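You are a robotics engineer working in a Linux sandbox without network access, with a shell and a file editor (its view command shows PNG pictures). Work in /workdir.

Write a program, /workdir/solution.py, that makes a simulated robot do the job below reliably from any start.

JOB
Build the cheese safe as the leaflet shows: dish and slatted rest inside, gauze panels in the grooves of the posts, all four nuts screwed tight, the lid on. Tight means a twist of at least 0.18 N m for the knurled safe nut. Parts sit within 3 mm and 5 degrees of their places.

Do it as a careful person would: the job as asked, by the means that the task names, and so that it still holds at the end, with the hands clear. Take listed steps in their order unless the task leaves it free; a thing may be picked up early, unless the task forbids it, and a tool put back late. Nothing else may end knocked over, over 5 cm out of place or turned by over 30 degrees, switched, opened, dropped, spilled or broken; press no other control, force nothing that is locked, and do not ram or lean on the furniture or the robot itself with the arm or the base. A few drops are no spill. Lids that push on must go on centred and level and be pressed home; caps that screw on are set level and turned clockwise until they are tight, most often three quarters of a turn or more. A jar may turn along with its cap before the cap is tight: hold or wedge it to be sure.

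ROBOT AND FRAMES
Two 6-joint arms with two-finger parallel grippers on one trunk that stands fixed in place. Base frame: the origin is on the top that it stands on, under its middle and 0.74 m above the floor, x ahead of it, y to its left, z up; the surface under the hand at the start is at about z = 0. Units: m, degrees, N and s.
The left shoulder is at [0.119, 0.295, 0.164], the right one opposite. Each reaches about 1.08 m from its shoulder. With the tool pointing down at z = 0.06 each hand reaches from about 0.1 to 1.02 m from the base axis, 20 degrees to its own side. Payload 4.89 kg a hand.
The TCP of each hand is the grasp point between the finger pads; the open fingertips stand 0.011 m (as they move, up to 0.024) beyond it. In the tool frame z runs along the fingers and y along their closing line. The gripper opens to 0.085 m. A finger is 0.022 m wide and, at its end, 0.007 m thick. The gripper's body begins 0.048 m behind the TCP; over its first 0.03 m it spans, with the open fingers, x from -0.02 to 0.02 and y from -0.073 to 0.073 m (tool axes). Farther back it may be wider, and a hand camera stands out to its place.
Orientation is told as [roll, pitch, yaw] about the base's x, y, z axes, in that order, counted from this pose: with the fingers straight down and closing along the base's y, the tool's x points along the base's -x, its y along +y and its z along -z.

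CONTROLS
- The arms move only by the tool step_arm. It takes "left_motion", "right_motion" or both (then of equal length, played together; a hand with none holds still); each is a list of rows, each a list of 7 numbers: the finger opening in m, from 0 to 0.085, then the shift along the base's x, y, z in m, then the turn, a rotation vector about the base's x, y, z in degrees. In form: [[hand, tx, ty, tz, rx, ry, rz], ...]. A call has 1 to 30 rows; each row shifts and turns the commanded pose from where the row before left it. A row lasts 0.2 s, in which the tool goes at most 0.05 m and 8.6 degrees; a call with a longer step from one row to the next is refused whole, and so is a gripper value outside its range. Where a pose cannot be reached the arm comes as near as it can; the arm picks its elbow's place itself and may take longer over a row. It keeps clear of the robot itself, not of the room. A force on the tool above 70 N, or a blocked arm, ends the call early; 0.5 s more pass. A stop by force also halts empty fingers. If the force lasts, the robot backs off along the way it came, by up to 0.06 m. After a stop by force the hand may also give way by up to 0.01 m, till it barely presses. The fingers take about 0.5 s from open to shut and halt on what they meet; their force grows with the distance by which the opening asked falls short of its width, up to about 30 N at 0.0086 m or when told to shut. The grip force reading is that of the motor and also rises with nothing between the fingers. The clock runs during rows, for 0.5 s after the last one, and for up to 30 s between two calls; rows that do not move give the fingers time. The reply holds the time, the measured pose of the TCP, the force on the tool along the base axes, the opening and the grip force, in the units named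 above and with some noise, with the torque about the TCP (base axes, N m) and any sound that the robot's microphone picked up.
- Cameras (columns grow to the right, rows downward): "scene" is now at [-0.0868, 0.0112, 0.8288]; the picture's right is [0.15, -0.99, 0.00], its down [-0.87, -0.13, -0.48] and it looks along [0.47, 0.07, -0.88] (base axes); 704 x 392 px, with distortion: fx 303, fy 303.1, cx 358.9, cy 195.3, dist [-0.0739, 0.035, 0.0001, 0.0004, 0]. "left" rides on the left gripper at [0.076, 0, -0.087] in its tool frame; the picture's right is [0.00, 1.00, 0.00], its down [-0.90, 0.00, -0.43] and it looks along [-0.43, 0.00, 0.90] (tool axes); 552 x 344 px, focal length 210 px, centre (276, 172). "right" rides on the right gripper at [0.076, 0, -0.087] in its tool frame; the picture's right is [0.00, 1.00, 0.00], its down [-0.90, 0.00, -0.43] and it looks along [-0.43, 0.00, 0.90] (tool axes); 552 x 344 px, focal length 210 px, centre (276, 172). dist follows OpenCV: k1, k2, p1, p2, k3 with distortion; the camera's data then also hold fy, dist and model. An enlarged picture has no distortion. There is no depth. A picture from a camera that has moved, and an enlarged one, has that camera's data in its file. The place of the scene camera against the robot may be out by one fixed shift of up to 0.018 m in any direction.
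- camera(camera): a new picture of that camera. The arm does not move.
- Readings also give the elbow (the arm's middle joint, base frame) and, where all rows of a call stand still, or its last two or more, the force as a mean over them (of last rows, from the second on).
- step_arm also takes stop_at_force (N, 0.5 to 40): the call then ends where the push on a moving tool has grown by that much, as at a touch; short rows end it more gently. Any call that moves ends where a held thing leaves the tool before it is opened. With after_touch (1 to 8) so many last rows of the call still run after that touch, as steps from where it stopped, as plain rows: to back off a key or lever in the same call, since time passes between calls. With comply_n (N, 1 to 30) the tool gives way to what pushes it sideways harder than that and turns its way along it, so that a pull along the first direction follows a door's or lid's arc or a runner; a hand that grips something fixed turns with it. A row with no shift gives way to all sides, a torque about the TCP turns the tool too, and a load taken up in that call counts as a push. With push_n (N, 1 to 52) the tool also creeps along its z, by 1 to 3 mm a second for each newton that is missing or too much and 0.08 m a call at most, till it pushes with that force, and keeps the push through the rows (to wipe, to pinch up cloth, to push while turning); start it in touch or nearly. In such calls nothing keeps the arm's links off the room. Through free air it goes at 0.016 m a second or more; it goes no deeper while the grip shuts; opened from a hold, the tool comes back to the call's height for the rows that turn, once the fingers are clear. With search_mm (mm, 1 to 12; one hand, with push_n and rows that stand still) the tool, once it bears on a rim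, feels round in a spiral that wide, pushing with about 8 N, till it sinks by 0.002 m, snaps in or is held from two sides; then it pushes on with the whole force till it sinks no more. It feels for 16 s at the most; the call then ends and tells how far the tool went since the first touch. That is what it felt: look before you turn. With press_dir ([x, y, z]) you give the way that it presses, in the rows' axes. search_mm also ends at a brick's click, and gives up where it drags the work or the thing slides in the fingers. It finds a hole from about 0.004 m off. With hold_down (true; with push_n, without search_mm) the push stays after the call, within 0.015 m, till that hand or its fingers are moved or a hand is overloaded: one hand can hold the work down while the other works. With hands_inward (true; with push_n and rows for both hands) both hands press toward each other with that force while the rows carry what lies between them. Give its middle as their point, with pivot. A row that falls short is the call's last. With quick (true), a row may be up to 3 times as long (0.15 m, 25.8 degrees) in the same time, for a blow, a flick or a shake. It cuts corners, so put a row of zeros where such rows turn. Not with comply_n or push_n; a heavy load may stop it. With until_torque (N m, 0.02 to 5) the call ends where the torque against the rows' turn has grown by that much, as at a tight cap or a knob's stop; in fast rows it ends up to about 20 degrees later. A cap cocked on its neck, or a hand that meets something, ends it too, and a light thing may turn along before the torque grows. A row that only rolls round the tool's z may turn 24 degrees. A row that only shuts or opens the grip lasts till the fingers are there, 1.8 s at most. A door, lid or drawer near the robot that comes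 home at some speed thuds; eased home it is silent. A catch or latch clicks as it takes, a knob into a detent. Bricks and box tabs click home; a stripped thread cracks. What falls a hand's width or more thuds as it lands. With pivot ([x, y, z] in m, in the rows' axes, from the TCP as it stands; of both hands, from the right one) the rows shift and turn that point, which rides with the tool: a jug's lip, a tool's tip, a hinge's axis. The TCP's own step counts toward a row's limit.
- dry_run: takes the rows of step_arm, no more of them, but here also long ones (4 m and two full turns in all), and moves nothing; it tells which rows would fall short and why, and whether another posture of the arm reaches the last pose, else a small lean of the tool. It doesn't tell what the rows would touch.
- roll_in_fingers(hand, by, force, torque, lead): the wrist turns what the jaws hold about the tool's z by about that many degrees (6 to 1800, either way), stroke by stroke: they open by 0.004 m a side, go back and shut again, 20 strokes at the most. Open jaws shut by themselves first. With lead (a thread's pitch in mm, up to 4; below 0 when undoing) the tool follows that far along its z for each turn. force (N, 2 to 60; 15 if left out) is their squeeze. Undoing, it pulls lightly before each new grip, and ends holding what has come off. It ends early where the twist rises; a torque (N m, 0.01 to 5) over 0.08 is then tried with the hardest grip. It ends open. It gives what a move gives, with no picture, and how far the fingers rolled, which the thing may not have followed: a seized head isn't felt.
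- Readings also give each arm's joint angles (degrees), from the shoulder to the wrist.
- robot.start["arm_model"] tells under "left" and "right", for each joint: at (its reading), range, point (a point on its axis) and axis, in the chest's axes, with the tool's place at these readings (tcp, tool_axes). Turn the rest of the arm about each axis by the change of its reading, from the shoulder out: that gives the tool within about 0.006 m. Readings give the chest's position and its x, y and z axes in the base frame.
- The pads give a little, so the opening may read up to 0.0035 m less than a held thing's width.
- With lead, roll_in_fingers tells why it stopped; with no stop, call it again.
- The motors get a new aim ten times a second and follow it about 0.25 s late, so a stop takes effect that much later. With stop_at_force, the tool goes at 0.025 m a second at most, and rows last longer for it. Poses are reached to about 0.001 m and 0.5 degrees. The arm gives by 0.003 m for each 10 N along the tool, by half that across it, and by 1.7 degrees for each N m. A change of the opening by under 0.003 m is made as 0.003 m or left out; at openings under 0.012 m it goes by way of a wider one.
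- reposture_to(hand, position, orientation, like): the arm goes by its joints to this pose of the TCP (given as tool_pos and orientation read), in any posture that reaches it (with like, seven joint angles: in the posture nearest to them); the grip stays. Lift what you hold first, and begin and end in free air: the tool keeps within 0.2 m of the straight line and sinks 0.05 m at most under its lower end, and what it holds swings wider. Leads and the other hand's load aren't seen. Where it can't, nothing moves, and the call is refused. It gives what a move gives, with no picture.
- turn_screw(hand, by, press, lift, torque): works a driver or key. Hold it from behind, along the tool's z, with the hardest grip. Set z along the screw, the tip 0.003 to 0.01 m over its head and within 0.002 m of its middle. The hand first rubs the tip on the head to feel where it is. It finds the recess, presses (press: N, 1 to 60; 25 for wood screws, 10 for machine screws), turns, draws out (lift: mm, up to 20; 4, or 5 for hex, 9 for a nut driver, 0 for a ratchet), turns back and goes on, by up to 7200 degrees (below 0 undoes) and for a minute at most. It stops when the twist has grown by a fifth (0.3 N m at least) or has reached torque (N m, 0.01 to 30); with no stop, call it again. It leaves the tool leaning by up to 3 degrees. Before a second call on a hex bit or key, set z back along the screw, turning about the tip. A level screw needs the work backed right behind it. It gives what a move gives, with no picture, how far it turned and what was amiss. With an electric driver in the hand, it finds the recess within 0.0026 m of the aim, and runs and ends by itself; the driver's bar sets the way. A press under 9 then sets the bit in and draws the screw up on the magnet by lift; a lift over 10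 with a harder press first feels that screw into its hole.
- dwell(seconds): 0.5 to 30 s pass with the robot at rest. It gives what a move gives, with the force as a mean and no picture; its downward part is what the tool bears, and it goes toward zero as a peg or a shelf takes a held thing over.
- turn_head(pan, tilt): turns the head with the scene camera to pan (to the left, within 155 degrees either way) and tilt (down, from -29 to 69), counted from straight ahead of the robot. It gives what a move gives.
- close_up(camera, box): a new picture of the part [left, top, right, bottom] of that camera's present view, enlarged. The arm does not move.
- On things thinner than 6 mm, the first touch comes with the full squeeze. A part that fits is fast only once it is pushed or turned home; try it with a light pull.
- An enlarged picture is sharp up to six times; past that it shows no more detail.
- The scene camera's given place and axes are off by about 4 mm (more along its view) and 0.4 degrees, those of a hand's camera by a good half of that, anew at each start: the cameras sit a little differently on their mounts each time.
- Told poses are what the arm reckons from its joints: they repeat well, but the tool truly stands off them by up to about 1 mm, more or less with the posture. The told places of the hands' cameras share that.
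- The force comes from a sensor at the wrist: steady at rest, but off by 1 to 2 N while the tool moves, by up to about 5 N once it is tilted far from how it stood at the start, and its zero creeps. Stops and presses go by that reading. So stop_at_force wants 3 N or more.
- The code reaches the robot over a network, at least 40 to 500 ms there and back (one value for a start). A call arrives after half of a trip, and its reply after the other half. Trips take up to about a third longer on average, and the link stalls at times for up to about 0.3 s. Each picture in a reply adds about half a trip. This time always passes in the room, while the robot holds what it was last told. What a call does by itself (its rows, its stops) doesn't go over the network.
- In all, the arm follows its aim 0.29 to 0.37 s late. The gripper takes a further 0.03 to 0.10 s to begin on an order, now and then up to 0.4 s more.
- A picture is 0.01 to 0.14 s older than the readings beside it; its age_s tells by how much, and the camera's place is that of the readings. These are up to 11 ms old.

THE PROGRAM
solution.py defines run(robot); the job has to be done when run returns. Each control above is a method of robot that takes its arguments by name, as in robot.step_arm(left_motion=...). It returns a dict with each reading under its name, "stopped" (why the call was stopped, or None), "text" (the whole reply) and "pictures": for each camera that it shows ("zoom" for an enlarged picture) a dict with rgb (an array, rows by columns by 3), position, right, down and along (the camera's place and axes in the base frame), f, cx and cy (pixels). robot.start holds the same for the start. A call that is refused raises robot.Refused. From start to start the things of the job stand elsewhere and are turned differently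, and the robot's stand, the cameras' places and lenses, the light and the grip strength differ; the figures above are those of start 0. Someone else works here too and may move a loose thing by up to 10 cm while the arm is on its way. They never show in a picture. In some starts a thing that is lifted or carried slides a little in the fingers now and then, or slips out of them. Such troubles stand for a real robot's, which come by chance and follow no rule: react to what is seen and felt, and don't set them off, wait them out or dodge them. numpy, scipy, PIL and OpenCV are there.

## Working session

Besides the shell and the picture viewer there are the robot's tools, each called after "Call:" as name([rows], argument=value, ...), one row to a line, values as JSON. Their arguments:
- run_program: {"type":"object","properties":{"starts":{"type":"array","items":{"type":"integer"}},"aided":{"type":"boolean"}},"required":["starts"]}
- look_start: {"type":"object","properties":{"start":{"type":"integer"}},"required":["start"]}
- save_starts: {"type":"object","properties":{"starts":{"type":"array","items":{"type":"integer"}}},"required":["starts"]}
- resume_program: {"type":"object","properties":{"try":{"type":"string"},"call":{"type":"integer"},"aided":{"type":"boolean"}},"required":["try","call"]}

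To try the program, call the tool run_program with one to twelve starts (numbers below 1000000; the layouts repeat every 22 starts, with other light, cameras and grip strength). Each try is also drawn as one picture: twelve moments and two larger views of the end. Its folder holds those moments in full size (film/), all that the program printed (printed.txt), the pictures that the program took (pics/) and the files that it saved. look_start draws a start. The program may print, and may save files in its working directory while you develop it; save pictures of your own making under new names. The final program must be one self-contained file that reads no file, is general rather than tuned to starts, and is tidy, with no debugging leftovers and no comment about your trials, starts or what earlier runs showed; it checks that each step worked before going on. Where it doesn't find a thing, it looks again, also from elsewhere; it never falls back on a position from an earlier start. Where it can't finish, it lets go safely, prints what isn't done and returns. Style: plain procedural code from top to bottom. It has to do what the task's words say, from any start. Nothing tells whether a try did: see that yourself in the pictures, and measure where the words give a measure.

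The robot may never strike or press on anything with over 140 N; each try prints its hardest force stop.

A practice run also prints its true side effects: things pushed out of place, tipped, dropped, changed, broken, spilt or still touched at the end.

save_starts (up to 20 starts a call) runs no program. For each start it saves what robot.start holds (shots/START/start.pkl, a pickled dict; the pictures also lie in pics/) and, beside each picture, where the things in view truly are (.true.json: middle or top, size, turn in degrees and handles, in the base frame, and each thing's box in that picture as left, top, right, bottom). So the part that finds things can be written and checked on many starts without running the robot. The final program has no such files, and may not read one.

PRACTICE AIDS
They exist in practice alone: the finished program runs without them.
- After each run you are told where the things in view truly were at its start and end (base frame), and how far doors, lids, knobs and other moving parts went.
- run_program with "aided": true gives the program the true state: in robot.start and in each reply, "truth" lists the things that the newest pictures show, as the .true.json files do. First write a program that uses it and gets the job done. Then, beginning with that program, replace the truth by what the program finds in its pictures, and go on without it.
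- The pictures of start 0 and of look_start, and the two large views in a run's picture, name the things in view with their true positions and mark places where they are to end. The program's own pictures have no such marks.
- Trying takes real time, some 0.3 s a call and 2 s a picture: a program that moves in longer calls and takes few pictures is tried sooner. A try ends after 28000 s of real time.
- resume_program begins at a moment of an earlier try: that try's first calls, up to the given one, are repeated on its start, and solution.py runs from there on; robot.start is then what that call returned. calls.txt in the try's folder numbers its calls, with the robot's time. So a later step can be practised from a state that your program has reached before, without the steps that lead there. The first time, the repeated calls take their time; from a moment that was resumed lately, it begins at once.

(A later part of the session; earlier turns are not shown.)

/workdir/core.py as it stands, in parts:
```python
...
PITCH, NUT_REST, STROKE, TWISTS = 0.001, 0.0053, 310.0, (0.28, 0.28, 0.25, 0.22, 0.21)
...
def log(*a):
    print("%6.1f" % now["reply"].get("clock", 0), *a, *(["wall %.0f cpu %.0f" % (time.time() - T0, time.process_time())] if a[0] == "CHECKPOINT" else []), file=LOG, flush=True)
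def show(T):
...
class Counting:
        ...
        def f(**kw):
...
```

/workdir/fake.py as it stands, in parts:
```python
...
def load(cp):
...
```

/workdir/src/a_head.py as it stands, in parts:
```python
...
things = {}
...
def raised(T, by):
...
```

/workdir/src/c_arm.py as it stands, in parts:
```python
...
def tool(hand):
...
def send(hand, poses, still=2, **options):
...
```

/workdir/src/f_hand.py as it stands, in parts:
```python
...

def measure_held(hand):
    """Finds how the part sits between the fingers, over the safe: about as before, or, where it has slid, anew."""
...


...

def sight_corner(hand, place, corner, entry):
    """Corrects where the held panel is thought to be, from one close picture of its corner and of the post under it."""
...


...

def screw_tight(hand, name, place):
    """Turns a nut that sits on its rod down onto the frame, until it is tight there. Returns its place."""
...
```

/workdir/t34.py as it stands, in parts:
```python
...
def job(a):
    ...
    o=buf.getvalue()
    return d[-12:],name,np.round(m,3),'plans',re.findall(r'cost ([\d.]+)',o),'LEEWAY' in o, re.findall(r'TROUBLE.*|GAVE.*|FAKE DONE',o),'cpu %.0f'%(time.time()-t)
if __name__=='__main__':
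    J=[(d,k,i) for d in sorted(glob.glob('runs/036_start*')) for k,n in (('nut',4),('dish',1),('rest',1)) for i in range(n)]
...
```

```bash
cd /workdir && ./build.sh src/z_run.py && cat > t36.py <<'E'
from fake import *
import glob,io,contextlib,warnings,traceback
warnings.filterwarnings('ignore')
from multiprocessing import Pool
def job(d):
    buf=io.StringIO(); t=time.time(); out=[]
    G=load(sorted(glob.glob(d+'/cp_*'),key=lambda f:int(f.split('_')[-1][:-4]))[0]); globals().update({k:v for k,v in G.items() if k[:2]!='__'})
    G['measure_held']=lambda h:None; G['sight_corner']=lambda *a:None; G['sits_in']=lambda *a:True
    def st(hand,name,place):
        seat=raised(place,-NUT_REST); round_nut(hand,seat,STROKE/2); send(hand,line(tool(hand),raised(tool(hand),.025))); return seat
    G['screw_tight']=st
    for kind,(_,places,_,_) in STEPS.items():
        for _ in places:
            if not any(t['kind']==kind for t in things.values()): out.append(kind+':none'); continue
            buf=io.StringIO()
            with contextlib.redirect_stdout(buf):
                try: install(kind)
                except Exception as e: print('TROUBLE',repr(e),traceback.format_exc()[-300:])
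            o=buf.getvalue()
            out.append(kind[0]+':'+'/'.join(re.findall(r'cost ([\d.]+)',o))+('L' if 'LEEWAY' in o else '')+''.join(re.findall(r'TROUBLE.*|STUCK',o)))
    with contextlib.redirect_stdout(buf): finish()
    return d[-12:],*out,'cpu %.0f'%(time.time()-t)
if __name__=='__main__':
    with Pool(2) as p:
        for r in p.imap(job,sys.argv[1:]): print(*r,flush=True)
E
OMP_NUM_THREADS=1 timeout 570 python3 t36.py runs/037_start* runs/036_start{186,233,234,235,236,238,239,240,241,177} 2>&1 | cut -c1-250
```

```text
 119.1 plan dish cost 0.76 [0.0 0.0 30.6 | 0.0 0.0 -80.0]
 128.6 at grasp dish [0.0 0.0 0.0 | -0.0 0.0 0.0] tool [551.5 234.3 33.7 | 3.4 13.9 -78.1] F [0.1, -0.5, -0.9] T [0.05, 0.01, 0.0] w 0.0580 g 14
 129.5 closed tool [551.5 234.3 33.7 | 3.4 13.9 -78.1] F [0.1, -0.5, -0.9] T [0.05, 0.01, 0.0] w 0.0420 g 14
 138.2 lined up [-0.0 0.0 19.0 | 0.0 0.0 0.0] safe [409.7 49.1 0.5 | 0.0 0.0 90.2]
 142.4 entry 5 radius 0.0018 True [0.0 -0.0 -2.0 | -0.0 0.0 0.0] tool [409.7 49.1 44.1 | -0.0 0.0 -29.8] F [0.1, -0.5, -0.9] T [0.05, 0.01, 0.0] w 0.0420 g 14
 144.5 seated [0.0 -0.0 -6.0 | -0.0 0.0 0.0] tool [409.7 49.1 40.1 | -0.0 0.0 -29.8] F [0.1, -0.5, -0.9] T [0.05, 0.01, 0.0] w 0.0420 g 14
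 148.4 plan post 4 cost 0.25 [0.0 0.0 116.0 | 0.0 0.0 -90.0]
 157.1 at grasp post 4 [0.0 0.0 0.0 | -0.0 0.0 -0.0] tool [225.7 285.8 124.5 | -0.1 0.1 0.0] F [0.1, -0.5, -0.9] T [0.05, 0.01, 0.0] w 0.0400 g 14
 158.0 closed tool [225.7 285.8 124.5 | -0.1 0.1 0.0] F [0.1, -0.5, -0.9] T [0.05, 0.01, 0.0] w 0.0240 g 14
 166.3 lined up [-0.0 0.0 158.0 | -0.0 0.0 0.0] safe [409.7 49.1 0.5 | 0.0 0.0 90.2]
 170.5 entry 144 radius 0.0018 True [-0.0 0.0 137.0 | -0.0 0.0 0.0] tool [472.0 -45.7 268.5 | -0.0 0.0 0.2] F [0.1, -0.5, -0.9] T [0.05, 0.01, 0.0] w 0.0240 g 14
 174.7 entry 121 radius 0.0018 True [-0.0 0.0 114.0 | -0.0 0.0 0.0] tool [472.0 -45.7 245.5 | -0.0 0.0 0.2] F [0.1, -0.5, -0.9] T [0.05, 0.01, 0.0] w 0.0240 g 14
 182.7 entry 5 radius 0.0018 True [0.0 -0.0 -2.0 | -0.0 0.0 0.0] tool [472.0 -45.7 129.5 | -0.0 0.0 0.2] F [0.1, -0.5, -0.9] T [0.05, 0.01, 0.0] w 0.0240 g 14
 184.8 seated [0.0 -0.0 -6.0 | -0.0 0.0 0.0] tool [472.0 -45.7 125.5 | -0.0 0.0 0.2] F [0.1, -0.5, -0.9] T [0.05, 0.01, 0.0] w 0.0240 g 14
 188.7 plan post 5 cost 0.61 [0.0 0.0 116.0 | 0.0 0.0 90.0]
 134.2 plan dish cost 0.90 [0.0 0.0 30.6 | 0.0 0.0 -80.0]
 200.0 at grasp post 5 [0.0 0.0 0.0 | 0.0 0.0 -0.0] tool [225.6 351.8 124.4 | 0.1 -0.1 -180.0] F [0.1, -0.5, -0.9] T [0.05, 0.01, 0.0] w 0.0400 g 14
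 200.9 closed tool [225.6 351.8 124.4 | 0.1 -0.1 -180.0] F [0.1, -0.5, -0.9] T [0.05, 0.01, 0.0] w 0.0240 g 14
 211.2 lined up [0.0 -0.0 158.0 | 0.0 0.0 -0.0] safe [409.7 49.1 0.5 | 0.0 0.0 90.2]
 215.4 entry 144 radius 0.0018 True [0.0 -0.0 137.0 | 0.0 0.0 -0.0] tool [347.4 143.9 268.5 | -0.0 0.0 0.2] F [0.1, -0.5, -0.9] T [0.05, 0.01, 0.0] w 0.0240 g 14
 219.6 entry 121 radius 0.0018 True [0.0 -0.0 114.0 | 0.0 0.0 -0.0] tool [347.4 143.9 245.5 | -0.0 0.0 0.2] F [0.1, -0.5, -0.9] T [0.05, 0.01, 0.0] w 0.0240 g 14
 227.6 entry 5 radius 0.0018 True [-0.0 0.0 -2.0 | 0.0 0.0 -0.0] tool [347.4 143.9 129.5 | -0.0 0.0 0.2] F [0.1, -0.5, -0.9] T [0.05, 0.01, 0.0] w 0.0240 g 14
 229.7 seated [-0.0 0.0 -6.0 | 0.0 0.0 -0.0] tool [347.4 143.9 125.5 | -0.0 0.0 0.2] F [0.1, -0.5, -0.9] T [0.05, 0.01, 0.0] w 0.0240 g 14
 143.7 at grasp dish [0.0 0.0 0.0 | 0.0 0.0 -0.0] tool [580.3 263.4 31.2 | 3.5 15.8 -78.2] F [0.0, -0.2, -1.0] T [0.02, 0.0, 0.0] w 0.0580 g 27
 144.6 closed tool [580.3 263.4 31.2 | 3.5 15.8 -78.2] F [0.0, -0.2, -1.0] T [0.02, 0.0, 0.0] w 0.0420 g 27
 233.6 plan post 6 cost 1.03 [-4.2 0.0 117.5 | 0.0 -15.0 0.0]
 153.3 lined up [0.0 -0.0 19.0 | -0.0 0.0 0.0] safe [410.5 49.9 1.1 | -0.0 0.0 90.1]
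 157.5 entry 5 radius 0.0018 True [-0.0 0.0 -2.0 | -0.0 0.0 0.0] tool [410.4 49.9 44.7 | 0.0 -0.0 -29.9] F [0.0, -0.2, -1.0] T [0.02, 0.0, 0.0] w 0.0420 g 27
 159.6 seated [-0.0 0.0 -6.0 | -0.0 0.0 0.0] tool [410.4 49.9 40.7 | 0.0 -0.0 -29.9] F [0.0, -0.2, -1.0] T [0.02, 0.0, 0.0] w 0.0420 g 27
 163.5 plan rest cost 0.34 [0.0 0.0 57.3 | 0.0 0.0 0.0]
 242.9 at grasp post 6 [0.0 0.0 0.0 | -0.0 0.0 -0.0] tool [225.6 413.6 125.9 | 0.1 -14.9 90.0] F [0.1, -0.5, -0.9] T [0.05, 0.01, 0.0] w 0.0400 g 14
 243.8 closed tool [225.6 413.6 125.9 | 0.1 -14.9 90.0] F [0.1, -0.5, -0.9] T [0.05, 0.01, 0.0] w 0.0240 g 14
 252.1 lined up [-0.0 -0.0 158.0 | 0.0 0.0 0.0] safe [409.7 49.1 0.5 | 0.0 0.0 90.2]
 256.3 entry 144 radius 0.0018 True [-0.0 -0.0 137.0 | 0.0 0.0 0.0] tool [343.8 -46.2 270.0 | -0.0 -15.0 0.2] F [0.1, -0.5, -0.9] T [0.05, 0.01, 0.0] w 0.0240 g 14
 260.5 entry 121 radius 0.0018 True [-0.0 -0.0 114.0 | 0.0 0.0 0.0] tool [343.8 -46.2 247.0 | -0.0 -15.0 0.2] F [0.1, -0.5, -0.9] T [0.05, 0.01, 0.0] w 0.0240 g 14
 268.5 entry 5 radius 0.0018 True [0.0 0.0 -2.0 | 0.0 0.0 0.0] tool [343.8 -46.2 131.0 | -0.0 -15.0 0.2] F [0.1, -0.5, -0.9] T [0.05, 0.01, 0.0] w 0.0240 g 14
 270.6 seated [0.0 0.0 -6.0 | 0.0 0.0 0.0] tool [343.8 -46.2 127.0 | -0.0 -15.0 0.2] F [0.1, -0.5, -0.9] T [0.05, 0.01, 0.0] w 0.0240 g 14
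 174.0 at grasp rest [0.0 0.0 0.0 | -0.0 0.0 0.0] tool [567.7 452.4 65.3 | -0.1 -0.7 91.3] F [0.0, -0.2, -1.0] T [0.02, 0.0, 0.0] w 0.0260 g 27
 174.9 closed tool [567.7 452.4 65.3 | -0.1 -0.7 91.3] F [0.0, -0.2, -1.0] T [0.02, 0.0, 0.0] w 0.0180 g 27
 274.5 plan post 7 cost 1.68 [-0.0 -8.3 117.6 | 0.0 28.0 -90.0]
 284.2 at grasp post 7 [0.0 0.0 0.0 | -0.0 0.0 -0.0] tool [234.0 483.8 125.9 | -0.1 28.1 -0.0] F [0.1, -0.5, -0.9] T [0.05, 0.01, 0.0] w 0.0400 g 14
 285.1 closed tool [234.0 483.8 125.9 | -0.1 28.1 -0.0] F [0.1, -0.5, -0.9] T [0.05, 0.01, 0.0] w 0.0240 g 14
 293.2 lined up [0.0 0.0 158.0 | -0.0 0.0 -0.0] safe [409.7 49.1 0.5 | 0.0 0.0 90.2]
 297.4 entry 144 radius 0.0018 True [0.0 0.0 137.0 | 0.0 0.0 -0.0] tool [471.4 152.6 270.2 | 0.0 28.0 90.2] F [0.1, -0.5, -0.9] T [0.05, 0.01, 0.0] w 0.0240 g 14
 301.6 entry 121 radius 0.0018 True [0.0 0.0 114.0 | 0.0 0.0 -0.0] tool [471.4 152.6 247.2 | 0.0 28.0 90.2] F [0.1, -0.5, -0.9] T [0.05, 0.01, 0.0] w 0.0240 g 14
 309.6 entry 5 radius 0.0018 True [-0.0 -0.0 -2.0 | 0.0 0.0 -0.0] tool [471.4 152.6 131.2 | 0.0 28.0 90.2] F [0.1, -0.5, -0.9] T [0.05, 0.01, 0.0] w 0.0240 g 14
 311.7 seated [-0.0 -0.0 -6.0 | 0.0 0.0 -0.0] tool [471.4 152.6 127.2 | 0.0 28.0 90.2] F [0.1, -0.5, -0.9] T [0.05, 0.01, 0.0] w 0.0240 g 14
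 187.5 lined up [0.0 0.0 19.0 | -0.0 0.0 -0.0] safe [410.5 49.9 1.1 | -0.0 0.0 90.1]
 191.7 entry 5 radius 0.0018 True [-0.0 -0.0 -2.0 | -0.0 0.0 -0.0] tool [410.4 50.0 71.4 | 0.0 -0.0 -89.9] F [0.0, -0.2, -1.0] T [0.02, 0.0, 0.0] w 0.0180 g 27
 193.8 seated [-0.0 -0.0 -6.0 | -0.0 0.0 -0.0] tool [410.4 50.0 67.4 | 0.0 -0.0 -89.9] F [0.0, -0.2, -1.0] T [0.02, 0.0, 0.0] w 0.0180 g 27
 315.6 plan long 1 cost 0.93 [-4.5 0.0 117.8 | 0.0 -15.0 0.0]
 197.7 plan post 4 cost 0.26 [0.0 0.0 116.0 | 0.0 0.0 -90.0]
 323.7 at grasp long 1 [0.0 0.0 0.0 | -0.0 0.0 -0.0] tool [440.6 380.3 126.0 | 0.1 -14.9 90.0] F [0.1, -0.5, -0.9] T [0.05, 0.01, 0.0] w 0.0220 g 14
 324.6 closed tool [440.6 380.3 126.0 | 0.1 -14.9 90.0] F [0.1, -0.5, -0.9] T [0.05, 0.01, 0.0] w 0.0060 g 14
 206.2 at grasp post 4 [0.0 0.0 0.0 | -0.0 0.0 -0.0] tool [225.6 286.2 124.0 | 0.2 0.1 0.1] F [0.0, -0.2, -1.0] T [0.02, 0.0, 0.0] w 0.0400 g 27
 207.1 closed tool [225.6 286.2 124.0 | 0.2 0.1 0.1] F [0.0, -0.2, -1.0] T [0.02, 0.0, 0.0] w 0.0240 g 27
 336.6 lined up [0.0 -0.0 125.0 | -0.0 0.0 -0.0] safe [409.7 49.1 0.5 | 0.0 0.0 90.2]
 350.7 swung True [-0.0 0.0 103.0 | 0.0 0.0 -0.0] tool [347.7 53.4 241.4 | -0.0 -15.0 -89.8] F [0.1, -0.5, -0.9] T [0.05, 0.01, 0.0] w 0.0060 g 14
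 353.2 in grooves True [0.0 -0.0 91.0 | 0.0 0.0 -0.0] tool [347.7 53.4 229.4 | -0.0 -15.0 -89.8] F [0.1, -0.5, -0.9] T [0.05, 0.01, 0.0] w 0.0060 g 14
 215.6 lined up [-0.0 -0.1 158.0 | 0.0 0.0 0.0] safe [410.5 49.9 1.1 | -0.0 0.0 90.1]
 361.0 seated [-0.0 0.0 -6.0 | 0.0 0.0 -0.0] tool [347.7 53.4 132.4 | -0.0 -15.0 -89.8] F [0.1, -0.5, -0.9] T [0.05, 0.01, 0.0] w 0.0060 g 14
 219.8 entry 144 radius 0.0018 True [-0.0 -0.1 137.0 | 0.0 0.0 0.0] tool [472.5 -45.0 269.1 | -0.0 -0.0 0.1] F [0.0, -0.2, -1.0] T [0.02, 0.0, 0.0] w 0.0240 g 27
 224.0 entry 121 radius 0.0018 True [-0.0 -0.1 114.0 | 0.0 0.0 0.0] tool [472.5 -45.0 246.1 | -0.0 -0.0 0.1] F [0.0, -0.2, -1.0] T [0.02, 0.0, 0.0] w 0.0240 g 27
 232.0 entry 5 radius 0.0018 True [0.0 0.0 -2.0 | 0.0 0.0 0.0] tool [472.5 -45.0 130.1 | -0.0 -0.0 0.1] F [0.0, -0.2, -1.0] T [0.02, 0.0, 0.0] w 0.0240 g 27
 234.1 seated [0.0 0.0 -6.0 | 0.0 0.0 0.0] tool [472.5 -45.0 126.1 | -0.0 -0.0 0.1] F [0.0, -0.2, -1.0] T [0.02, 0.0, 0.0] w 0.0240 g 27
 364.9 plan long 0 cost 0.95 [-4.5 0.0 117.8 | 0.0 -15.0 0.0]
 238.0 plan post 5 cost 0.61 [0.0 0.0 116.0 | 0.0 0.0 90.0]
 375.2 at grasp long 0 [0.0 0.0 0.0 | -0.0 0.0 -0.0] tool [375.6 380.3 126.1 | 0.1 -14.9 90.0] F [0.1, -0.5, -0.9] T [0.05, 0.01, 0.0] w 0.0220 g 14
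 376.1 closed tool [375.6 380.3 126.1 | 0.1 -14.9 90.0] F [0.1, -0.5, -0.9] T [0.05, 0.01, 0.0] w 0.0060 g 14
 249.1 at grasp post 5 [0.0 0.0 0.0 | -0.0 0.0 0.0] tool [225.5 352.2 124.2 | -0.2 -0.1 -179.9] F [0.0, -0.2, -1.0] T [0.02, 0.0, 0.0] w 0.0400 g 27
 250.0 closed tool [225.5 352.2 124.2 | -0.2 -0.1 -179.9] F [0.0, -0.2, -1.0] T [0.02, 0.0, 0.0] w 0.0240 g 27
 388.1 lined up [0.0 -0.0 125.0 | -0.0 0.0 -0.0] safe [409.7 49.1 0.5 | 0.0 0.0 90.2]
 402.2 swung True [-0.0 0.0 103.0 | 0.0 0.0 -0.0] tool [471.7 53.8 241.3 | -0.0 -15.0 -89.8] F [0.1, -0.5, -0.9] T [0.05, 0.01, 0.0] w 0.0060 g 14
 404.7 in grooves True [0.0 -0.0 91.0 | 0.0 0.0 -0.0] tool [471.7 53.8 229.3 | -0.0 -15.0 -89.8] F [0.1, -0.5, -0.9] T [0.05, 0.01, 0.0] w 0.0060 g 14
 412.7 seated [-0.0 0.0 -6.0 | 0.0 0.0 -0.0] tool [471.7 53.8 132.3 | -0.0 -15.0 -89.8] F [0.1, -0.5, -0.9] T [0.05, 0.01, 0.0] w 0.0060 g 14
 260.1 lined up [0.0 0.1 158.0 | -0.0 0.0 0.0] safe [410.5 49.9 1.1 | -0.0 0.0 90.1]
 264.3 entry 144 radius 0.0018 True [0.0 0.1 137.0 | -0.0 0.0 0.0] tool [348.2 144.9 269.0 | -0.0 -0.0 0.1] F [0.0, -0.2, -1.0] T [0.02, 0.0, 0.0] w 0.0240 g 27
 268.5 entry 121 radius 0.0018 True [0.0 0.1 114.0 | -0.0 0.0 0.0] tool [348.2 144.9 246.0 | -0.0 -0.0 0.1] F [0.0, -0.2, -1.0] T [0.02, 0.0, 0.0] w 0.0240 g 27
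 276.5 entry 5 radius 0.0018 True [-0.0 -0.0 -2.0 | -0.0 0.0 0.0] tool [348.2 144.9 130.0 | -0.0 -0.0 0.1] F [0.0, -0.2, -1.0] T [0.02, 0.0, 0.0] w 0.0240 g 27
 278.6 seated [-0.0 -0.0 -6.0 | -0.0 0.0 0.0] tool [348.2 144.9 126.0 | -0.0 -0.0 0.1] F [0.0, -0.2, -1.0] T [0.02, 0.0, 0.0] w 0.0240 g 27
 416.6 plan short 2 cost 0.26 [0.0 0.0 116.4 | 0.0 0.0 0.0]
 282.5 plan post 6 cost 1.04 [-4.2 0.0 117.5 | 0.0 -15.0 0.0]
 291.6 at grasp post 6 [0.0 0.0 0.0 | 0.0 0.0 0.0] tool [225.4 414.0 125.9 | 0.1 -15.2 90.1] F [0.0, -0.2, -1.0] T [0.02, 0.0, 0.0] w 0.0400 g 27
 292.5 closed tool [225.4 414.0 125.9 | 0.1 -15.2 90.1] F [0.0, -0.2, -1.0] T [0.02, 0.0, 0.0] w 0.0240 g 27
 427.9 at grasp short 2 [0.0 0.0 0.0 | -0.0 0.0 -0.0] tool [305.7 315.8 124.8 | 0.1 0.1 90.0] F [0.1, -0.5, -0.9] T [0.05, 0.01, 0.0] w 0.0220 g 14
 428.8 closed tool [305.7 315.8 124.8 | 0.1 0.1 90.0] F [0.1, -0.5, -0.9] T [0.05, 0.01, 0.0] w 0.0060 g 14
 300.8 lined up [0.1 -0.0 158.0 | 0.0 0.0 0.0] safe [410.5 49.9 1.1 | -0.0 0.0 90.1]
 305.0 entry 144 radius 0.0018 True [0.1 -0.0 137.0 | 0.0 0.0 0.0] tool [344.3 -45.1 270.6 | -0.0 -15.0 0.1] F [0.0, -0.2, -1.0] T [0.02, 0.0, 0.0] w 0.0240 g 27
 309.2 entry 121 radius 0.0018 True [0.1 -0.0 114.0 | 0.0 0.0 0.0] tool [344.3 -45.1 247.6 | -0.0 -15.0 0.1] F [0.0, -0.2, -1.0] T [0.02, 0.0, 0.0] w 0.0240 g 27
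 317.2 entry 5 radius 0.0018 True [-0.0 0.0 -2.0 | 0.0 0.0 0.0] tool [344.3 -45.1 131.6 | -0.0 -15.0 0.1] F [0.0, -0.2, -1.0] T [0.02, 0.0, 0.0] w 0.0240 g 27
 319.3 seated [-0.0 0.0 -6.0 | 0.0 0.0 0.0] tool [344.3 -45.1 127.6 | -0.0 -15.0 0.1] F [0.0, -0.2, -1.0] T [0.02, 0.0, 0.0] w 0.0240 g 27
 437.3 lined up [-0.0 -0.0 125.0 | -0.0 0.0 0.0] safe [409.7 49.1 0.5 | 0.0 0.0 90.2]
 451.4 swung True [0.0 0.0 103.0 | 0.0 0.0 0.0] tool [409.4 144.1 239.9 | -0.0 0.0 0.2] F [0.1, -0.5, -0.9] T [0.05, 0.01, 0.0] w 0.0060 g 14
 453.9 in grooves True [-0.0 -0.0 91.0 | -0.0 0.0 0.0] tool [409.4 144.1 227.9 | -0.0 0.0 0.2] F [0.1, -0.5, -0.9] T [0.05, 0.01, 0.0] w 0.0060 g 14
 461.7 seated [0.0 0.0 -6.0 | -0.0 0.0 0.0] tool [409.4 144.1 130.9 | -0.0 0.0 0.2] F [0.1, -0.5, -0.9] T [0.05, 0.01, 0.0] w 0.0060 g 14
 465.6 plan short 3 cost 0.84 [-4.5 0.0 117.8 | 0.0 -15.0 0.0]
 323.2 plan post 7 cost 1.68 [-0.0 -8.3 117.6 | 0.0 28.0 -90.0]
 473.9 at grasp short 3 [0.0 0.0 0.0 | -0.0 0.0 -0.0] tool [305.6 449.3 126.1 | 0.1 -14.9 90.0] F [0.1, -0.5, -0.9] T [0.05, 0.01, 0.0] w 0.0220 g 14
 474.8 closed tool [305.6 449.3 126.1 | 0.1 -14.9 90.0] F [0.1, -0.5, -0.9] T [0.05, 0.01, 0.0] w 0.0060 g 14
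 484.3 lined up [-0.0 -0.0 125.0 | -0.0 0.0 0.0] safe [409.7 49.1 0.5 | 0.0 0.0 90.2]
 498.4 swung True [0.0 0.0 103.0 | 0.0 -0.0 -0.0] tool [405.5 -46.0 241.4 | -0.0 -15.0 0.2] F [0.1, -0.5, -0.9] T [0.05, 0.01, 0.0] w 0.0060 g 14
 500.9 in grooves True [-0.0 -0.0 91.0 | -0.0 0.0 -0.0] tool [405.5 -46.0 229.4 | -0.0 -15.0 0.2] F [0.1, -0.5, -0.9] T [0.05, 0.01, 0.0] w 0.0060 g 14
 332.9 at grasp post 7 [0.0 0.0 0.0 | 0.0 0.0 -0.0] tool [233.6 484.2 126.2 | 0.2 28.1 0.2] F [0.0, -0.2, -1.0] T [0.02, 0.0, 0.0] w 0.0400 g 27
 333.8 closed tool [233.6 484.2 126.2 | 0.2 28.1 0.2] F [0.0, -0.2, -1.0] T [0.02, 0.0, 0.0] w 0.0240 g 27
 508.7 seated [0.0 0.0 -6.0 | -0.0 0.0 0.0] tool [405.5 -46.0 132.4 | -0.0 -15.0 0.2] F [0.1, -0.5, -0.9] T [0.05, 0.01, 0.0] w 0.0060 g 14
 341.9 lined up [-0.1 0.0 158.0 | 0.0 0.0 0.0] safe [410.5 49.9 1.1 | -0.0 0.0 90.1]
 346.1 entry 144 radius 0.0018 True [-0.1 0.0 137.0 | 0.0 0.0 0.0] tool [472.2 153.4 270.8 | -0.0 28.0 90.1] F [0.0, -0.2, -1.0] T [0.02, 0.0, 0.0] w 0.0240 g 27
 350.3 entry 121 radius 0.0018 True [-0.1 0.0 114.0 | 0.0 0.0 0.0] tool [472.2 153.4 247.8 | -0.0 28.0 90.1] F [0.0, -0.2, -1.0] T [0.02, 0.0, 0.0] w 0.0240 g 27
 358.3 entry 5 radius 0.0018 True [0.0 -0.0 -2.0 | 0.0 0.0 0.0] tool [472.2 153.4 131.8 | -0.0 28.0 90.1] F [0.0, -0.2, -1.0] T [0.02, 0.0, 0.0] w 0.0240 g 27
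 360.4 seated [0.0 -0.0 -6.0 | 0.0 0.0 0.0] tool [472.2 153.4 127.8 | -0.0 28.0 90.1] F [0.0, -0.2, -1.0] T [0.02, 0.0, 0.0] w 0.0240 g 27
 516.3 plan frame cost 0.88 [0.0 62.5 21.0 | 0.0 0.0 0.0]
 364.3 plan long 1 cost 0.94 [-4.5 0.0 117.8 | 0.0 -15.0 0.0]
 526.0 at grasp frame [0.0 0.0 0.0 | -0.0 0.0 -0.0] tool [323.4 -285.7 40.0 | -0.2 -0.2 90.2] F [-1.2, 0.1, 0.9] T [-0.13, -0.13, -0.08] w 0.0430 g 0
 526.9 closed tool [323.4 -285.7 40.0 | -0.2 -0.2 90.2] F [-1.2, 0.1, 0.9] T [-0.13, -0.13, -0.08] w 0.0350 g 0
 534.6 lined up [-0.0 0.0 42.0 | 0.0 0.0 0.0] safe [409.7 49.1 0.5 | 0.0 0.0 90.2]
 538.8 entry 28 radius 0.0018 True [-0.0 0.0 21.0 | -0.0 0.0 0.0] tool [347.2 48.9 173.5 | 0.0 0.0 90.2] F [-1.2, 0.1, 0.9] T [-0.13, -0.13, -0.08] w 0.0350 g 0
 543.0 entry 4 radius 0.0018 True [0.0 -0.0 -2.0 | -0.0 0.0 0.0] tool [347.2 48.9 150.5 | 0.0 0.0 90.2] F [-1.2, 0.1, 0.9] T [-0.13, -0.13, -0.08] w 0.0350 g 0
 545.1 seated [0.0 -0.0 -6.0 | -0.0 0.0 0.0] tool [347.2 48.9 146.5 | 0.0 0.0 90.2] F [-1.2, 0.1, 0.9] T [-0.13, -0.13, -0.08] w 0.0350 g 0
 372.2 at grasp long 1 [0.0 0.0 0.0 | 0.0 0.0 -0.0] tool [440.4 381.0 125.7 | 0.1 -15.2 90.1] F [0.0, -0.2, -1.0] T [0.02, 0.0, 0.0] w 0.0220 g 27
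 373.1 closed tool [440.4 381.0 125.7 | 0.1 -15.2 90.1] F [0.0, -0.2, -1.0] T [0.02, 0.0, 0.0] w 0.0060 g 27
 385.1 lined up [0.0 0.1 125.0 | -0.0 0.0 -0.0] safe [410.5 49.9 1.1 | -0.0 0.0 90.1]
 399.2 swung True [-0.0 0.0 103.0 | 0.0 0.0 -0.0] tool [348.3 54.4 241.9 | 0.0 -15.0 -89.9] F [0.0, -0.2, -1.0] T [0.02, 0.0, 0.0] w 0.0060 g 27
< truncated lines 123-2430 >
..., 0.08, -0.02] w 0.0240 g 29
 224.6 seated [0.0 -0.0 -6.0 | -0.0 0.0 0.0] tool [472.7 -46.2 125.6 | -0.0 0.0 0.2] F [0.6, 0.4, -0.1] T [-0.06, 0.08, -0.02] w 0.0240 g 29
 560.1 at grasp nut 1 [0.0 0.0 0.0 | -0.0 0.0 -0.0] tool [185.4 -458.5 32.4 | 0.0 40.0 40.0] F [-4.4, 0.4, -4.3] T [0.26, -0.03, -0.31] w 0.0380 g 0
 561.0 closed tool [185.4 -458.5 32.4 | 0.0 40.0 40.0] F [-4.4, 0.4, -4.3] T [0.26, -0.03, -0.31] w 0.0265 g 0
 228.5 plan post 5 cost 0.62 [0.0 0.0 116.0 | 0.0 0.0 90.0]
 568.3 lined up [-0.0 -0.1 24.7 | -0.0 0.0 0.0] safe [409.6 -0.9 0.4 | 0.1 0.2 89.8]
 572.5 entry 11 radius 0.0018 True [-0.0 -0.0 3.7 | -0.0 0.0 0.0] tool [356.8 -89.9 185.2 | -0.1 40.2 29.7] F [-4.4, 0.4, -4.3] T [0.26, -0.03, -0.31] w 0.0265 g 0
 575.6 seated [0.0 0.0 -6.0 | -0.0 0.0 0.0] tool [356.8 -89.9 175.5 | -0.1 40.2 29.7] F [-4.4, 0.4, -4.3] T [0.26, -0.03, -0.31] w 0.0265 g 0
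 588.0 at nut [0.0 0.0 0.0 | -0.0 0.0 -0.0] tool [347.6 -95.2 174.6 | 0.1 -0.1 -174.2] F [-4.4, 0.4, -4.3] T [0.26, -0.03, -0.31] w 0.0360 g 0
 239.6 at grasp post 5 [0.0 0.0 0.0 | -0.0 0.0 -0.0] tool [225.1 351.1 124.3 | -0.1 -0.3 -179.9] F [0.6, 0.4, -0.1] T [-0.06, 0.08, -0.02] w 0.0400 g 29
 240.5 closed tool [225.1 351.1 124.3 | -0.1 -0.3 -179.9] F [0.6, 0.4, -0.1] T [-0.06, 0.08, -0.02] w 0.0240 g 29
 250.8 lined up [0.1 -0.0 158.0 | 0.0 0.0 0.0] safe [410.3 48.5 0.6 | 0.0 0.0 90.2]
 255.0 entry 144 radius 0.0018 True [0.1 -0.0 137.0 | 0.0 0.0 0.0] tool [347.9 143.3 268.6 | -0.0 0.0 0.2] F [0.6, 0.4, -0.1] T [-0.06, 0.08, -0.02] w 0.0240 g 29
 259.2 entry 121 radius 0.0018 True [0.1 -0.0 114.0 | 0.0 0.0 0.0] tool [347.9 143.3 245.6 | -0.0 0.0 0.2] F [0.6, 0.4, -0.1] T [-0.06, 0.08, -0.02] w 0.0240 g 29
 267.2 entry 5 radius 0.0018 True [-0.0 0.0 -2.0 | 0.0 0.0 0.0] tool [347.9 143.3 129.6 | -0.0 0.0 0.2] F [0.6, 0.4, -0.1] T [-0.06, 0.08, -0.02] w 0.0240 g 29
 269.3 seated [-0.0 0.0 -6.0 | 0.0 0.0 0.0] tool [347.9 143.3 125.6 | -0.0 0.0 0.2] F [0.6, 0.4, -0.1] T [-0.06, 0.08, -0.02] w 0.0240 g 29
 273.2 plan post 6 cost 1.03 [-4.2 0.0 117.5 | 0.0 -15.0 0.0]
 282.7 at grasp post 6 [0.0 0.0 0.0 | 0.0 0.0 -0.0] tool [225.0 412.9 125.9 | 0.3 -15.1 90.0] F [0.6, 0.4, -0.1] T [-0.06, 0.08, -0.02] w 0.0400 g 29
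 283.6 closed tool [225.0 412.9 125.9 | 0.3 -15.1 90.0] F [0.6, 0.4, -0.1] T [-0.06, 0.08, -0.02] w 0.0240 g 29
 291.9 lined up [-0.0 -0.1 158.0 | -0.0 0.0 -0.0] safe [410.3 48.5 0.6 | 0.0 0.0 90.2]
 296.1 entry 144 radius 0.0018 True [-0.0 -0.1 137.0 | -0.0 0.0 -0.0] tool [344.6 -46.7 270.2 | -0.0 -15.0 0.3] F [0.6, 0.4, -0.1] T [-0.06, 0.08, -0.02] w 0.0240 g 29
 300.3 entry 121 radius 0.0018 True [-0.0 -0.1 114.0 | -0.0 0.0 -0.0] tool [344.6 -46.7 247.2 | -0.0 -15.0 0.3] F [0.6, 0.4, -0.1] T [-0.06, 0.08, -0.02] w 0.0240 g 29
 308.3 entry 5 radius 0.0018 True [0.0 0.0 -2.0 | -0.0 0.0 -0.0] tool [344.6 -46.7 131.2 | -0.0 -15.0 0.3] F [0.6, 0.4, -0.1] T [-0.06, 0.08, -0.02] w 0.0240 g 29
 590.4 plan nut 2 cost 2.88 [4.1 -3.4 33.2 | 0.0 28.0 -40.0]
 310.4 seated [0.0 0.0 -6.0 | -0.0 0.0 -0.0] tool [344.6 -46.7 127.2 | -0.0 -15.0 0.3] F [0.6, 0.4, -0.1] T [-0.06, 0.08, -0.02] w 0.0240 g 29
 314.3 plan post 7 cost 1.68 [-0.0 -8.3 117.6 | 0.0 28.0 -90.0]
 323.8 at grasp post 7 [0.0 0.0 0.0 | 0.0 -0.0 -0.0] tool [233.2 483.1 126.1 | 0.1 28.3 0.1] F [0.6, 0.4, -0.1] T [-0.06, 0.08, -0.02] w 0.0400 g 29
 324.7 closed tool [233.2 483.1 126.1 | 0.1 28.3 0.1] F [0.6, 0.4, -0.1] T [-0.06, 0.08, -0.02] w 0.0240 g 29
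 332.8 lined up [0.0 0.1 158.0 | 0.0 0.0 -0.0] safe [410.3 48.5 0.6 | 0.0 0.0 90.2]
 337.0 entry 144 radius 0.0018 True [0.0 0.1 137.0 | 0.0 0.0 -0.0] tool [471.9 152.2 270.2 | 0.0 28.0 90.3] F [0.6, 0.4, -0.1] T [-0.06, 0.08, -0.02] w 0.0240 g 29
 341.2 entry 121 radius 0.0018 True [0.0 0.1 114.0 | 0.0 0.0 -0.0] tool [471.9 152.2 247.2 | 0.0 28.0 90.3] F [0.6, 0.4, -0.1] T [-0.06, 0.08, -0.02] w 0.0240 g 29
 349.2 entry 5 radius 0.0018 True [-0.0 -0.0 -2.0 | 0.0 0.0 -0.0] tool [471.9 152.2 131.2 | 0.0 28.0 90.3] F [0.6, 0.4, -0.1] T [-0.06, 0.08, -0.02] w 0.0240 g 29
 351.3 seated [-0.0 -0.0 -6.0 | 0.0 0.0 -0.0] tool [471.9 152.2 127.2 | 0.0 28.0 90.3] F [0.6, 0.4, -0.1] T [-0.06, 0.08, -0.02] w 0.0240 g 29
 355.2 plan long 1 cost 0.94 [-4.5 0.0 117.8 | 0.0 -15.0 0.0]
 363.5 at grasp long 1 [0.0 0.0 0.0 | 0.0 0.0 -0.0] tool [440.1 379.9 125.3 | 0.3 -15.1 90.0] F [0.6, 0.4, -0.1] T [-0.06, 0.08, -0.02] w 0.0220 g 29
 364.4 closed tool [440.1 379.9 125.3 | 0.3 -15.1 90.0] F [0.6, 0.4, -0.1] T [-0.06, 0.08, -0.02] w 0.0060 g 29
 376.4 lined up [0.1 -0.0 125.0 | -0.0 0.0 0.0] safe [410.3 48.5 0.6 | 0.0 0.0 90.2]
 390.5 swung True [-0.0 0.0 103.0 | -0.0 0.0 0.0] tool [348.3 52.9 241.5 | -0.0 -15.0 -89.8] F [0.6, 0.4, -0.1] T [-0.06, 0.08, -0.02] w 0.0060 g 29
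 393.0 in grooves True [0.0 -0.0 91.0 | -0.0 0.0 -0.0] tool [348.3 52.8 229.5 | -0.0 -15.0 -89.8] F [0.6, 0.4, -0.1] T [-0.06, 0.08, -0.02] w 0.0060 g 29
 401.0 seated [-0.0 0.0 -6.0 | -0.0 0.0 -0.0] tool [348.3 52.8 132.5 | -0.0 -15.0 -89.8] F [0.6, 0.4, -0.1] T [-0.06, 0.08, -0.02] w 0.0060 g 29
 603.4 at grasp nut 2 [0.0 0.0 0.0 | 0.0 0.0 0.0] tool [224.2 -452.6 33.2 | -0.0 28.0 -40.0] F [-4.4, 0.4, -4.3] T [0.26, -0.03, -0.31] w 0.0380 g 0
 604.3 closed tool [224.2 -452.6 33.2 | -0.0 28.0 -40.0] F [-4.4, 0.4, -4.3] T [0.26, -0.03, -0.31] w 0.0265 g 0
 404.9 plan long 0 cost 0.95 [-4.5 0.0 117.8 | 0.0 -15.0 0.0]
 415.4 at grasp long 0 [0.0 0.0 0.0 | 0.0 0.0 -0.0] tool [375.1 379.8 125.5 | 0.3 -15.1 90.0] F [0.6, 0.4, -0.1] T [-0.06, 0.08, -0.02] w 0.0220 g 29
 416.3 closed tool [375.1 379.8 125.5 | 0.3 -15.1 90.0] F [0.6, 0.4, -0.1] T [-0.06, 0.08, -0.02] w 0.0060 g 29
 428.3 lined up [0.1 -0.0 125.0 | -0.0 0.0 0.0] safe [410.3 48.5 0.6 | 0.0 0.0 90.2]
 442.4 swung True [-0.0 0.0 103.0 | -0.0 0.0 0.0] tool [472.3 53.4 241.5 | -0.0 -15.0 -89.8] F [0.6, 0.4, -0.1] T [-0.06, 0.08, -0.02] w 0.0060 g 29
 444.9 in grooves True [0.0 -0.0 91.0 | -0.0 0.0 -0.0] tool [472.3 53.3 229.5 | -0.0 -15.0 -89.8] F [0.6, 0.4, -0.1] T [-0.06, 0.08, -0.02] w 0.0060 g 29
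 452.9 seated [-0.0 0.0 -6.0 | -0.0 0.0 -0.0] tool [472.3 53.3 132.5 | -0.0 -15.0 -89.8] F [0.6, 0.4, -0.1] T [-0.06, 0.08, -0.02] w 0.0060 g 29
 612.2 lined up [-0.1 0.0 24.7 | 0.0 0.0 0.0] safe [409.6 -0.9 0.4 | 0.1 0.2 89.8]
 616.4 entry 11 radius 0.0018 True [-0.0 0.0 3.7 | 0.0 0.0 0.0] tool [476.2 -92.9 185.8 | -0.1 28.2 29.8] F [-4.4, 0.4, -4.3] T [0.26, -0.03, -0.31] w 0.0265 g 0
 619.5 seated [0.0 -0.0 -6.0 | 0.0 0.0 -0.0] tool [476.2 -92.9 176.1 | -0.1 28.2 29.8] F [-4.4, 0.4, -4.3] T [0.26, -0.03, -0.31] w 0.0265 g 0
 456.8 plan short 2 cost 0.27 [0.0 0.0 116.4 | 0.0 0.0 0.0]
 631.7 at nut [0.0 0.0 0.0 | -0.0 0.0 -0.0] tool [471.6 -95.6 174.4 | 0.2 -0.1 177.8] F [-4.4, 0.4, -4.3] T [0.26, -0.03, -0.31] w 0.0360 g 0
 469.0 at grasp short 2 [0.0 0.0 0.0 | -0.0 0.0 0.0] tool [305.2 315.2 124.3 | 0.3 -0.1 90.1] F [0.6, 0.4, -0.1] T [-0.06, 0.08, -0.02] w 0.0220 g 29
 469.9 closed tool [305.2 315.2 124.3 | 0.3 -0.1 90.1] F [0.6, 0.4, -0.1] T [-0.06, 0.08, -0.02] w 0.0060 g 29
 478.2 lined up [-0.0 -0.1 125.0 | -0.0 0.0 0.0] safe [410.3 48.5 0.6 | 0.0 0.0 90.2]
 492.3 swung True [0.0 0.0 103.0 | 0.0 0.0 0.0] tool [409.9 143.6 240.0 | -0.0 0.0 0.2] F [0.6, 0.4, -0.1] T [-0.06, 0.08, -0.02] w 0.0060 g 29
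 494.8 in grooves True [-0.0 -0.0 91.0 | -0.0 0.0 -0.0] tool [409.9 143.6 228.0 | -0.0 0.0 0.2] F [0.6, 0.4, -0.1] T [-0.06, 0.08, -0.02] w 0.0060 g 29
 502.8 seated [0.0 0.0 -6.0 | 0.0 0.0 -0.0] tool [409.9 143.6 131.0 | -0.0 0.0 0.2] F [0.6, 0.4, -0.1] T [-0.06, 0.08, -0.02] w 0.0060 g 29
 506.7 plan short 3 cost 0.84 [-4.5 0.0 117.8 | 0.0 -15.0 0.0]
 515.0 at grasp short 3 [0.0 0.0 0.0 | -0.0 0.0 0.0] tool [304.9 448.7 126.0 | 0.3 -15.1 90.0] F [0.6, 0.4, -0.1] T [-0.06, 0.08, -0.02] w 0.0220 g 29
 515.9 closed tool [304.9 448.7 126.0 | 0.3 -15.1 90.0] F [0.6, 0.4, -0.1] T [-0.06, 0.08, -0.02] w 0.0060 g 29
 525.4 lined up [-0.0 -0.1 125.0 | 0.0 0.0 -0.0] safe [410.3 48.5 0.6 | 0.0 0.0 90.2]
 539.5 swung True [0.0 0.0 103.0 | 0.0 0.0 0.0] tool [406.2 -46.4 241.5 | -0.0 -15.0 0.3] F [0.6, 0.4, -0.1] T [-0.06, 0.08, -0.02] w 0.0060 g 29
 542.0 in grooves True [-0.0 -0.0 91.0 | 0.0 0.0 -0.0] tool [406.2 -46.5 229.5 | -0.0 -15.0 0.3] F [0.6, 0.4, -0.1] T [-0.06, 0.08, -0.02] w 0.0060 g 29
 550.0 seated [0.0 0.0 -6.0 | 0.0 0.0 -0.0] tool [406.2 -46.5 132.5 | -0.0 -15.0 0.3] F [0.6, 0.4, -0.1] T [-0.06, 0.08, -0.02] w 0.0060 g 29
 634.1 plan nut 0 cost 2.88 [5.0 -1.8 33.2 | 0.0 28.0 -20.0]
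 557.6 plan frame cost 1.22 [0.0 62.5 23.5 | 0.0 0.0 0.0]
 567.3 at grasp frame [0.0 0.0 0.0 | -0.0 0.0 0.0] tool [322.9 -285.9 42.0 | 0.0 -0.1 90.1] F [0.1, 0.3, 0.9] T [-0.1, -0.06, 0.03] w 0.0430 g 0
 568.2 closed tool [322.9 -285.9 42.0 | 0.0 -0.1 90.1] F [0.1, 0.3, 0.9] T [-0.1, -0.06, 0.03] w 0.0350 g 0
 575.9 lined up [-0.0 0.0 42.0 | 0.0 0.0 0.0] safe [410.3 48.5 0.6 | 0.0 0.0 90.2]
 580.1 entry 28 radius 0.0018 True [-0.0 0.0 21.0 | 0.0 0.0 0.0] tool [347.8 48.3 176.2 | 0.0 0.0 90.2] F [0.1, 0.3, 0.9] T [-0.1, -0.06, 0.03] w 0.0350 g 0
 584.3 entry 4 radius 0.0018 True [0.0 -0.0 -2.0 | 0.0 0.0 0.0] tool [347.8 48.3 153.2 | 0.0 0.0 90.2] F [0.1, 0.3, 0.9] T [-0.1, -0.06, 0.03] w 0.0350 g 0
 586.4 seated [0.0 -0.0 -6.0 | 0.0 0.0 0.0] tool [347.8 48.3 149.2 | 0.0 0.0 90.2] F [0.1, 0.3, 0.9] T [-0.1, -0.06, 0.03] w 0.0350 g 0
 647.3 at grasp nut 0 [0.0 0.0 0.0 | 0.0 0.0 -0.0] tool [226.0 -398.6 33.2 | 0.0 28.0 -20.0] F [-4.4, 0.4, -4.3] T [0.26, -0.03, -0.31] w 0.0380 g 0
 648.2 closed tool [226.0 -398.6 33.2 | 0.0 28.0 -20.0] F [-4.4, 0.4, -4.3] T [0.26, -0.03, -0.31] w 0.0265 g 0
 656.9 lined up [-0.1 -0.0 24.7 | 0.0 0.0 -0.0] safe [409.6 -0.9 0.4 | 0.1 0.2 89.8]
 661.1 entry 11 radius 0.0018 True [-0.0 -0.0 3.7 | 0.0 0.0 -0.0] tool [476.8 97.1 185.3 | -0.1 28.2 29.8] F [-4.4, 0.4, -4.3] T [0.26, -0.03, -0.31] w 0.0265 g 0
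 664.2 seated [0.0 0.0 -6.0 | 0.0 0.0 -0.0] tool [476.8 97.1 175.6 | -0.1 28.2 29.8] F [-4.4, 0.4, -4.3] T [0.26, -0.03, -0.31] w 0.0265 g 0
 590.3 plan nut 0 cost 3.00 [2.6 4.6 33.2 | 0.0 28.0 60.0]
 676.8 at nut [0.0 0.0 0.0 | 0.0 0.0 -0.0] tool [472.2 94.4 173.9 | 0.1 -0.1 -166.2] F [-4.4, 0.4, -4.3] T [0.26, -0.03, -0.31] w 0.0360 g 0
 679.2 plan lid cost 0.91 [4.1 0.0 51.4 | 0.0 15.0 0.0]
 689.3 at grasp lid [0.0 0.0 0.0 | -0.0 0.0 -0.0] tool [193.0 -279.0 61.6 | 0.4 14.7 89.8] F [-4.4, 0.4, -4.3] T [0.26, -0.03, -0.31] w 0.0440 g 0
 690.2 closed tool [193.0 -279.0 61.6 | 0.4 14.7 89.8] F [-4.4, 0.4, -4.3] T [0.26, -0.03, -0.31] w 0.0260 g 0
 600.2 at grasp nut 0 [0.0 0.0 0.0 | -0.0 0.0 0.0] tool [261.7 -415.9 33.2 | 0.0 28.0 60.0] F [0.1, 0.3, 0.9] T [-0.1, -0.06, 0.03] w 0.0380 g 0
 601.1 closed tool [261.7 -415.9 33.2 | 0.0 28.0 60.0] F [0.1, 0.3, 0.9] T [-0.1, -0.06, 0.03] w 0.0265 g 0
 608.6 lined up [-0.0 -0.0 24.7 | -0.0 0.0 0.0] safe [410.3 48.5 0.6 | 0.0 0.0 90.2]
 612.8 entry 11 radius 0.0018 True [-0.0 -0.0 3.7 | -0.0 0.0 0.0] tool [477.3 -43.5 185.9 | -0.0 28.0 30.2] F [0.1, 0.3, 0.9] T [-0.1, -0.06, 0.03] w 0.0265 g 0
 615.9 seated [0.0 0.0 -6.0 | -0.0 0.0 0.0] tool [477.3 -43.5 176.2 | -0.0 28.0 30.2] F [0.1, 0.3, 0.9] T [-0.1, -0.06, 0.03] w 0.0265 g 0
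 698.5 lined up [-0.1 0.0 22.0 | -0.0 0.0 -0.0] safe [409.6 -0.9 0.4 | 0.1 0.2 89.8]
 702.7 entry 8 radius 0.0018 True [-0.0 0.0 1.0 | -0.0 0.0 -0.0] tool [409.9 3.7 187.8 | 0.1 15.2 89.8] F [-4.4, 0.4, -4.3] T [0.26, -0.03, -0.31] w 0.0260 g 0
 705.4 seated [0.0 -0.0 -6.0 | 0.0 0.0 -0.0] tool [409.9 3.7 180.8 | 0.1 15.2 89.8] F [-4.4, 0.4, -4.3] T [0.26, -0.03, -0.31] w 0.0260 g 0
 628.1 at nut [0.0 0.0 0.0 | 0.0 0.0 -0.0] tool [472.7 -46.1 174.5 | 0.0 -0.0 -177.8] F [0.1, 0.3, 0.9] T [-0.1, -0.06, 0.03] w 0.0360 g 0
036_start241 dish:none r: p: p: p: p: l: l: s: s: f: n: n: n: nut:none l: cpu 29
 630.5 plan nut 2 cost 2.88 [5.0 -1.8 33.2 | 0.0 28.0 -20.0]
 643.7 at grasp nut 2 [0.0 0.0 0.0 | -0.0 0.0 -0.0] tool [218.5 -405.3 33.2 | 0.0 28.0 -20.0] F [0.1, 0.3, 0.9] T [-0.1, -0.06, 0.03] w 0.0380 g 0
 644.6 closed tool [218.5 -405.3 33.2 | 0.0 28.0 -20.0] F [0.1, 0.3, 0.9] T [-0.1, -0.06, 0.03] w 0.0265 g 0
 651.7 lined up [-0.0 -0.0 24.7 | -0.0 0.0 0.0] safe [410.3 48.5 0.6 | 0.0 0.0 90.2]
 655.9 entry 11 radius 0.0018 True [-0.0 -0.0 3.7 | -0.0 0.0 0.0] tool [353.3 -44.0 185.9 | -0.0 28.0 30.2] F [0.1, 0.3, 0.9] T [-0.1, -0.06, 0.03] w 0.0265 g 0
 659.0 seated [0.0 0.0 -6.0 | 0.0 0.0 0.0] tool [353.3 -44.0 176.2 | -0.0 28.0 30.2] F [0.1, 0.3, 0.9] T [-0.1, -0.06, 0.03] w 0.0265 g 0
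 671.4 at nut [0.0 0.0 0.0 | 0.0 0.0 -0.0] tool [348.7 -46.7 174.5 | 0.0 -0.0 -169.8] F [0.1, 0.3, 0.9] T [-0.1, -0.06, 0.03] w 0.0360 g 0
 673.8 plan nut 1 cost 2.68 [5.7 -2.1 33.1 | -0.0 15.0 -20.0]
 687.2 at grasp nut 1 [0.0 0.0 0.0 | 0.0 0.0 0.0] tool [276.0 -352.0 33.1 | -0.0 15.0 -20.0] F [0.1, 0.3, 0.9] T [-0.1, -0.06, 0.03] w 0.0380 g 0
 688.1 closed tool [276.0 -352.0 33.1 | -0.0 15.0 -20.0] F [0.1, 0.3, 0.9] T [-0.1, -0.06, 0.03] w 0.0265 g 0
 696.4 lined up [-0.0 0.0 24.7 | -0.0 0.0 -0.0] safe [410.3 48.5 0.6 | 0.0 0.0 90.2]
 700.6 entry 11 radius 0.0018 True [-0.0 0.0 3.7 | 0.0 0.0 0.0] tool [351.8 148.0 185.7 | -0.0 15.0 50.2] F [0.1, 0.3, 0.9] T [-0.1, -0.06, 0.03] w 0.0265 g 0
 703.7 seated [0.0 -0.0 -6.0 | 0.0 0.0 -0.0] tool [351.8 148.0 176.0 | -0.0 15.0 50.2] F [0.1, 0.3, 0.9] T [-0.1, -0.06, 0.03] w 0.0265 g 0
 716.1 at nut [0.0 0.0 0.0 | 0.0 0.0 0.0] tool [347.9 143.3 174.4 | 0.0 -0.0 -153.8] F [0.1, 0.3, 0.9] T [-0.1, -0.06, 0.03] w 0.0360 g 0
 718.5 plan nut 3 cost 1.72 [1.6 9.3 28.2 | -0.0 28.0 80.0]
 729.2 at grasp nut 3 [0.0 0.0 -0.0 | -0.0 0.0 0.0] tool [98.1 -280.8 28.2 | -0.0 28.0 80.0] F [0.1, 0.3, 0.9] T [-0.1, -0.06, 0.03] w 0.0380 g 0
 730.1 closed tool [98.1 -280.8 28.2 | 0.0 28.0 80.0] F [0.1, 0.3, 0.9] T [-0.1, -0.06, 0.03] w 0.0265 g 0
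 738.8 lined up [0.0 -0.0 24.7 | 0.0 0.0 0.0] safe [410.3 48.5 0.6 | 0.0 0.0 90.2]
 743.0 entry 11 radius 0.0018 True [0.0 -0.0 3.7 | 0.0 0.0 0.0] tool [480.1 148.6 180.8 | -0.0 28.0 30.2] F [0.1, 0.3, 0.9] T [-0.1, -0.06, 0.03] w 0.0265 g 0
 746.1 seated [-0.0 0.0 -6.0 | 0.0 0.0 0.0] tool [480.1 148.6 171.1 | -0.0 28.0 30.2] F [0.1, 0.3, 0.9] T [-0.1, -0.06, 0.03] w 0.0265 g 0
 758.7 at nut [0.0 0.0 0.0 | -0.0 0.0 -0.0] tool [471.9 143.8 174.4 | 0.0 -0.0 -161.8] F [0.1, 0.3, 0.9] T [-0.1, -0.06, 0.03] w 0.0360 g 0
 761.1 plan lid cost 0.14 [0.0 0.0 49.8 | 0.0 0.0 -90.0]
 774.1 at grasp lid [0.0 0.0 0.0 | -0.0 0.0 -0.0] tool [241.5 -233.7 59.8 | 0.3 -0.0 0.1] F [0.1, 0.3, 0.9] T [-0.1, -0.06, 0.03] w 0.0440 g 0
 775.0 closed tool [241.5 -233.7 59.8 | 0.3 -0.0 0.1] F [0.1, 0.3, 0.9] T [-0.1, -0.06, 0.03] w 0.0260 g 0
 783.3 lined up [-0.0 0.0 22.0 | 0.0 0.0 0.0] safe [410.3 48.5 0.6 | 0.0 0.0 90.2]
 787.5 entry 8 radius 0.0018 True [-0.0 0.0 1.0 | 0.0 0.0 0.0] tool [410.3 48.6 186.5 | -0.0 0.0 0.2] F [0.1, 0.3, 0.9] T [-0.1, -0.06, 0.03] w 0.0260 g 0
 790.2 seated [0.0 -0.0 -6.0 | 0.0 0.0 0.0] tool [410.3 48.6 179.5 | -0.0 0.0 0.2] F [0.1, 0.3, 0.9] T [-0.1, -0.06, 0.03] w 0.0260 g 0
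036_start177 d: r: p: p: p: p: l: l: s: s: f: n: n: n: n: l: cpu 38
```

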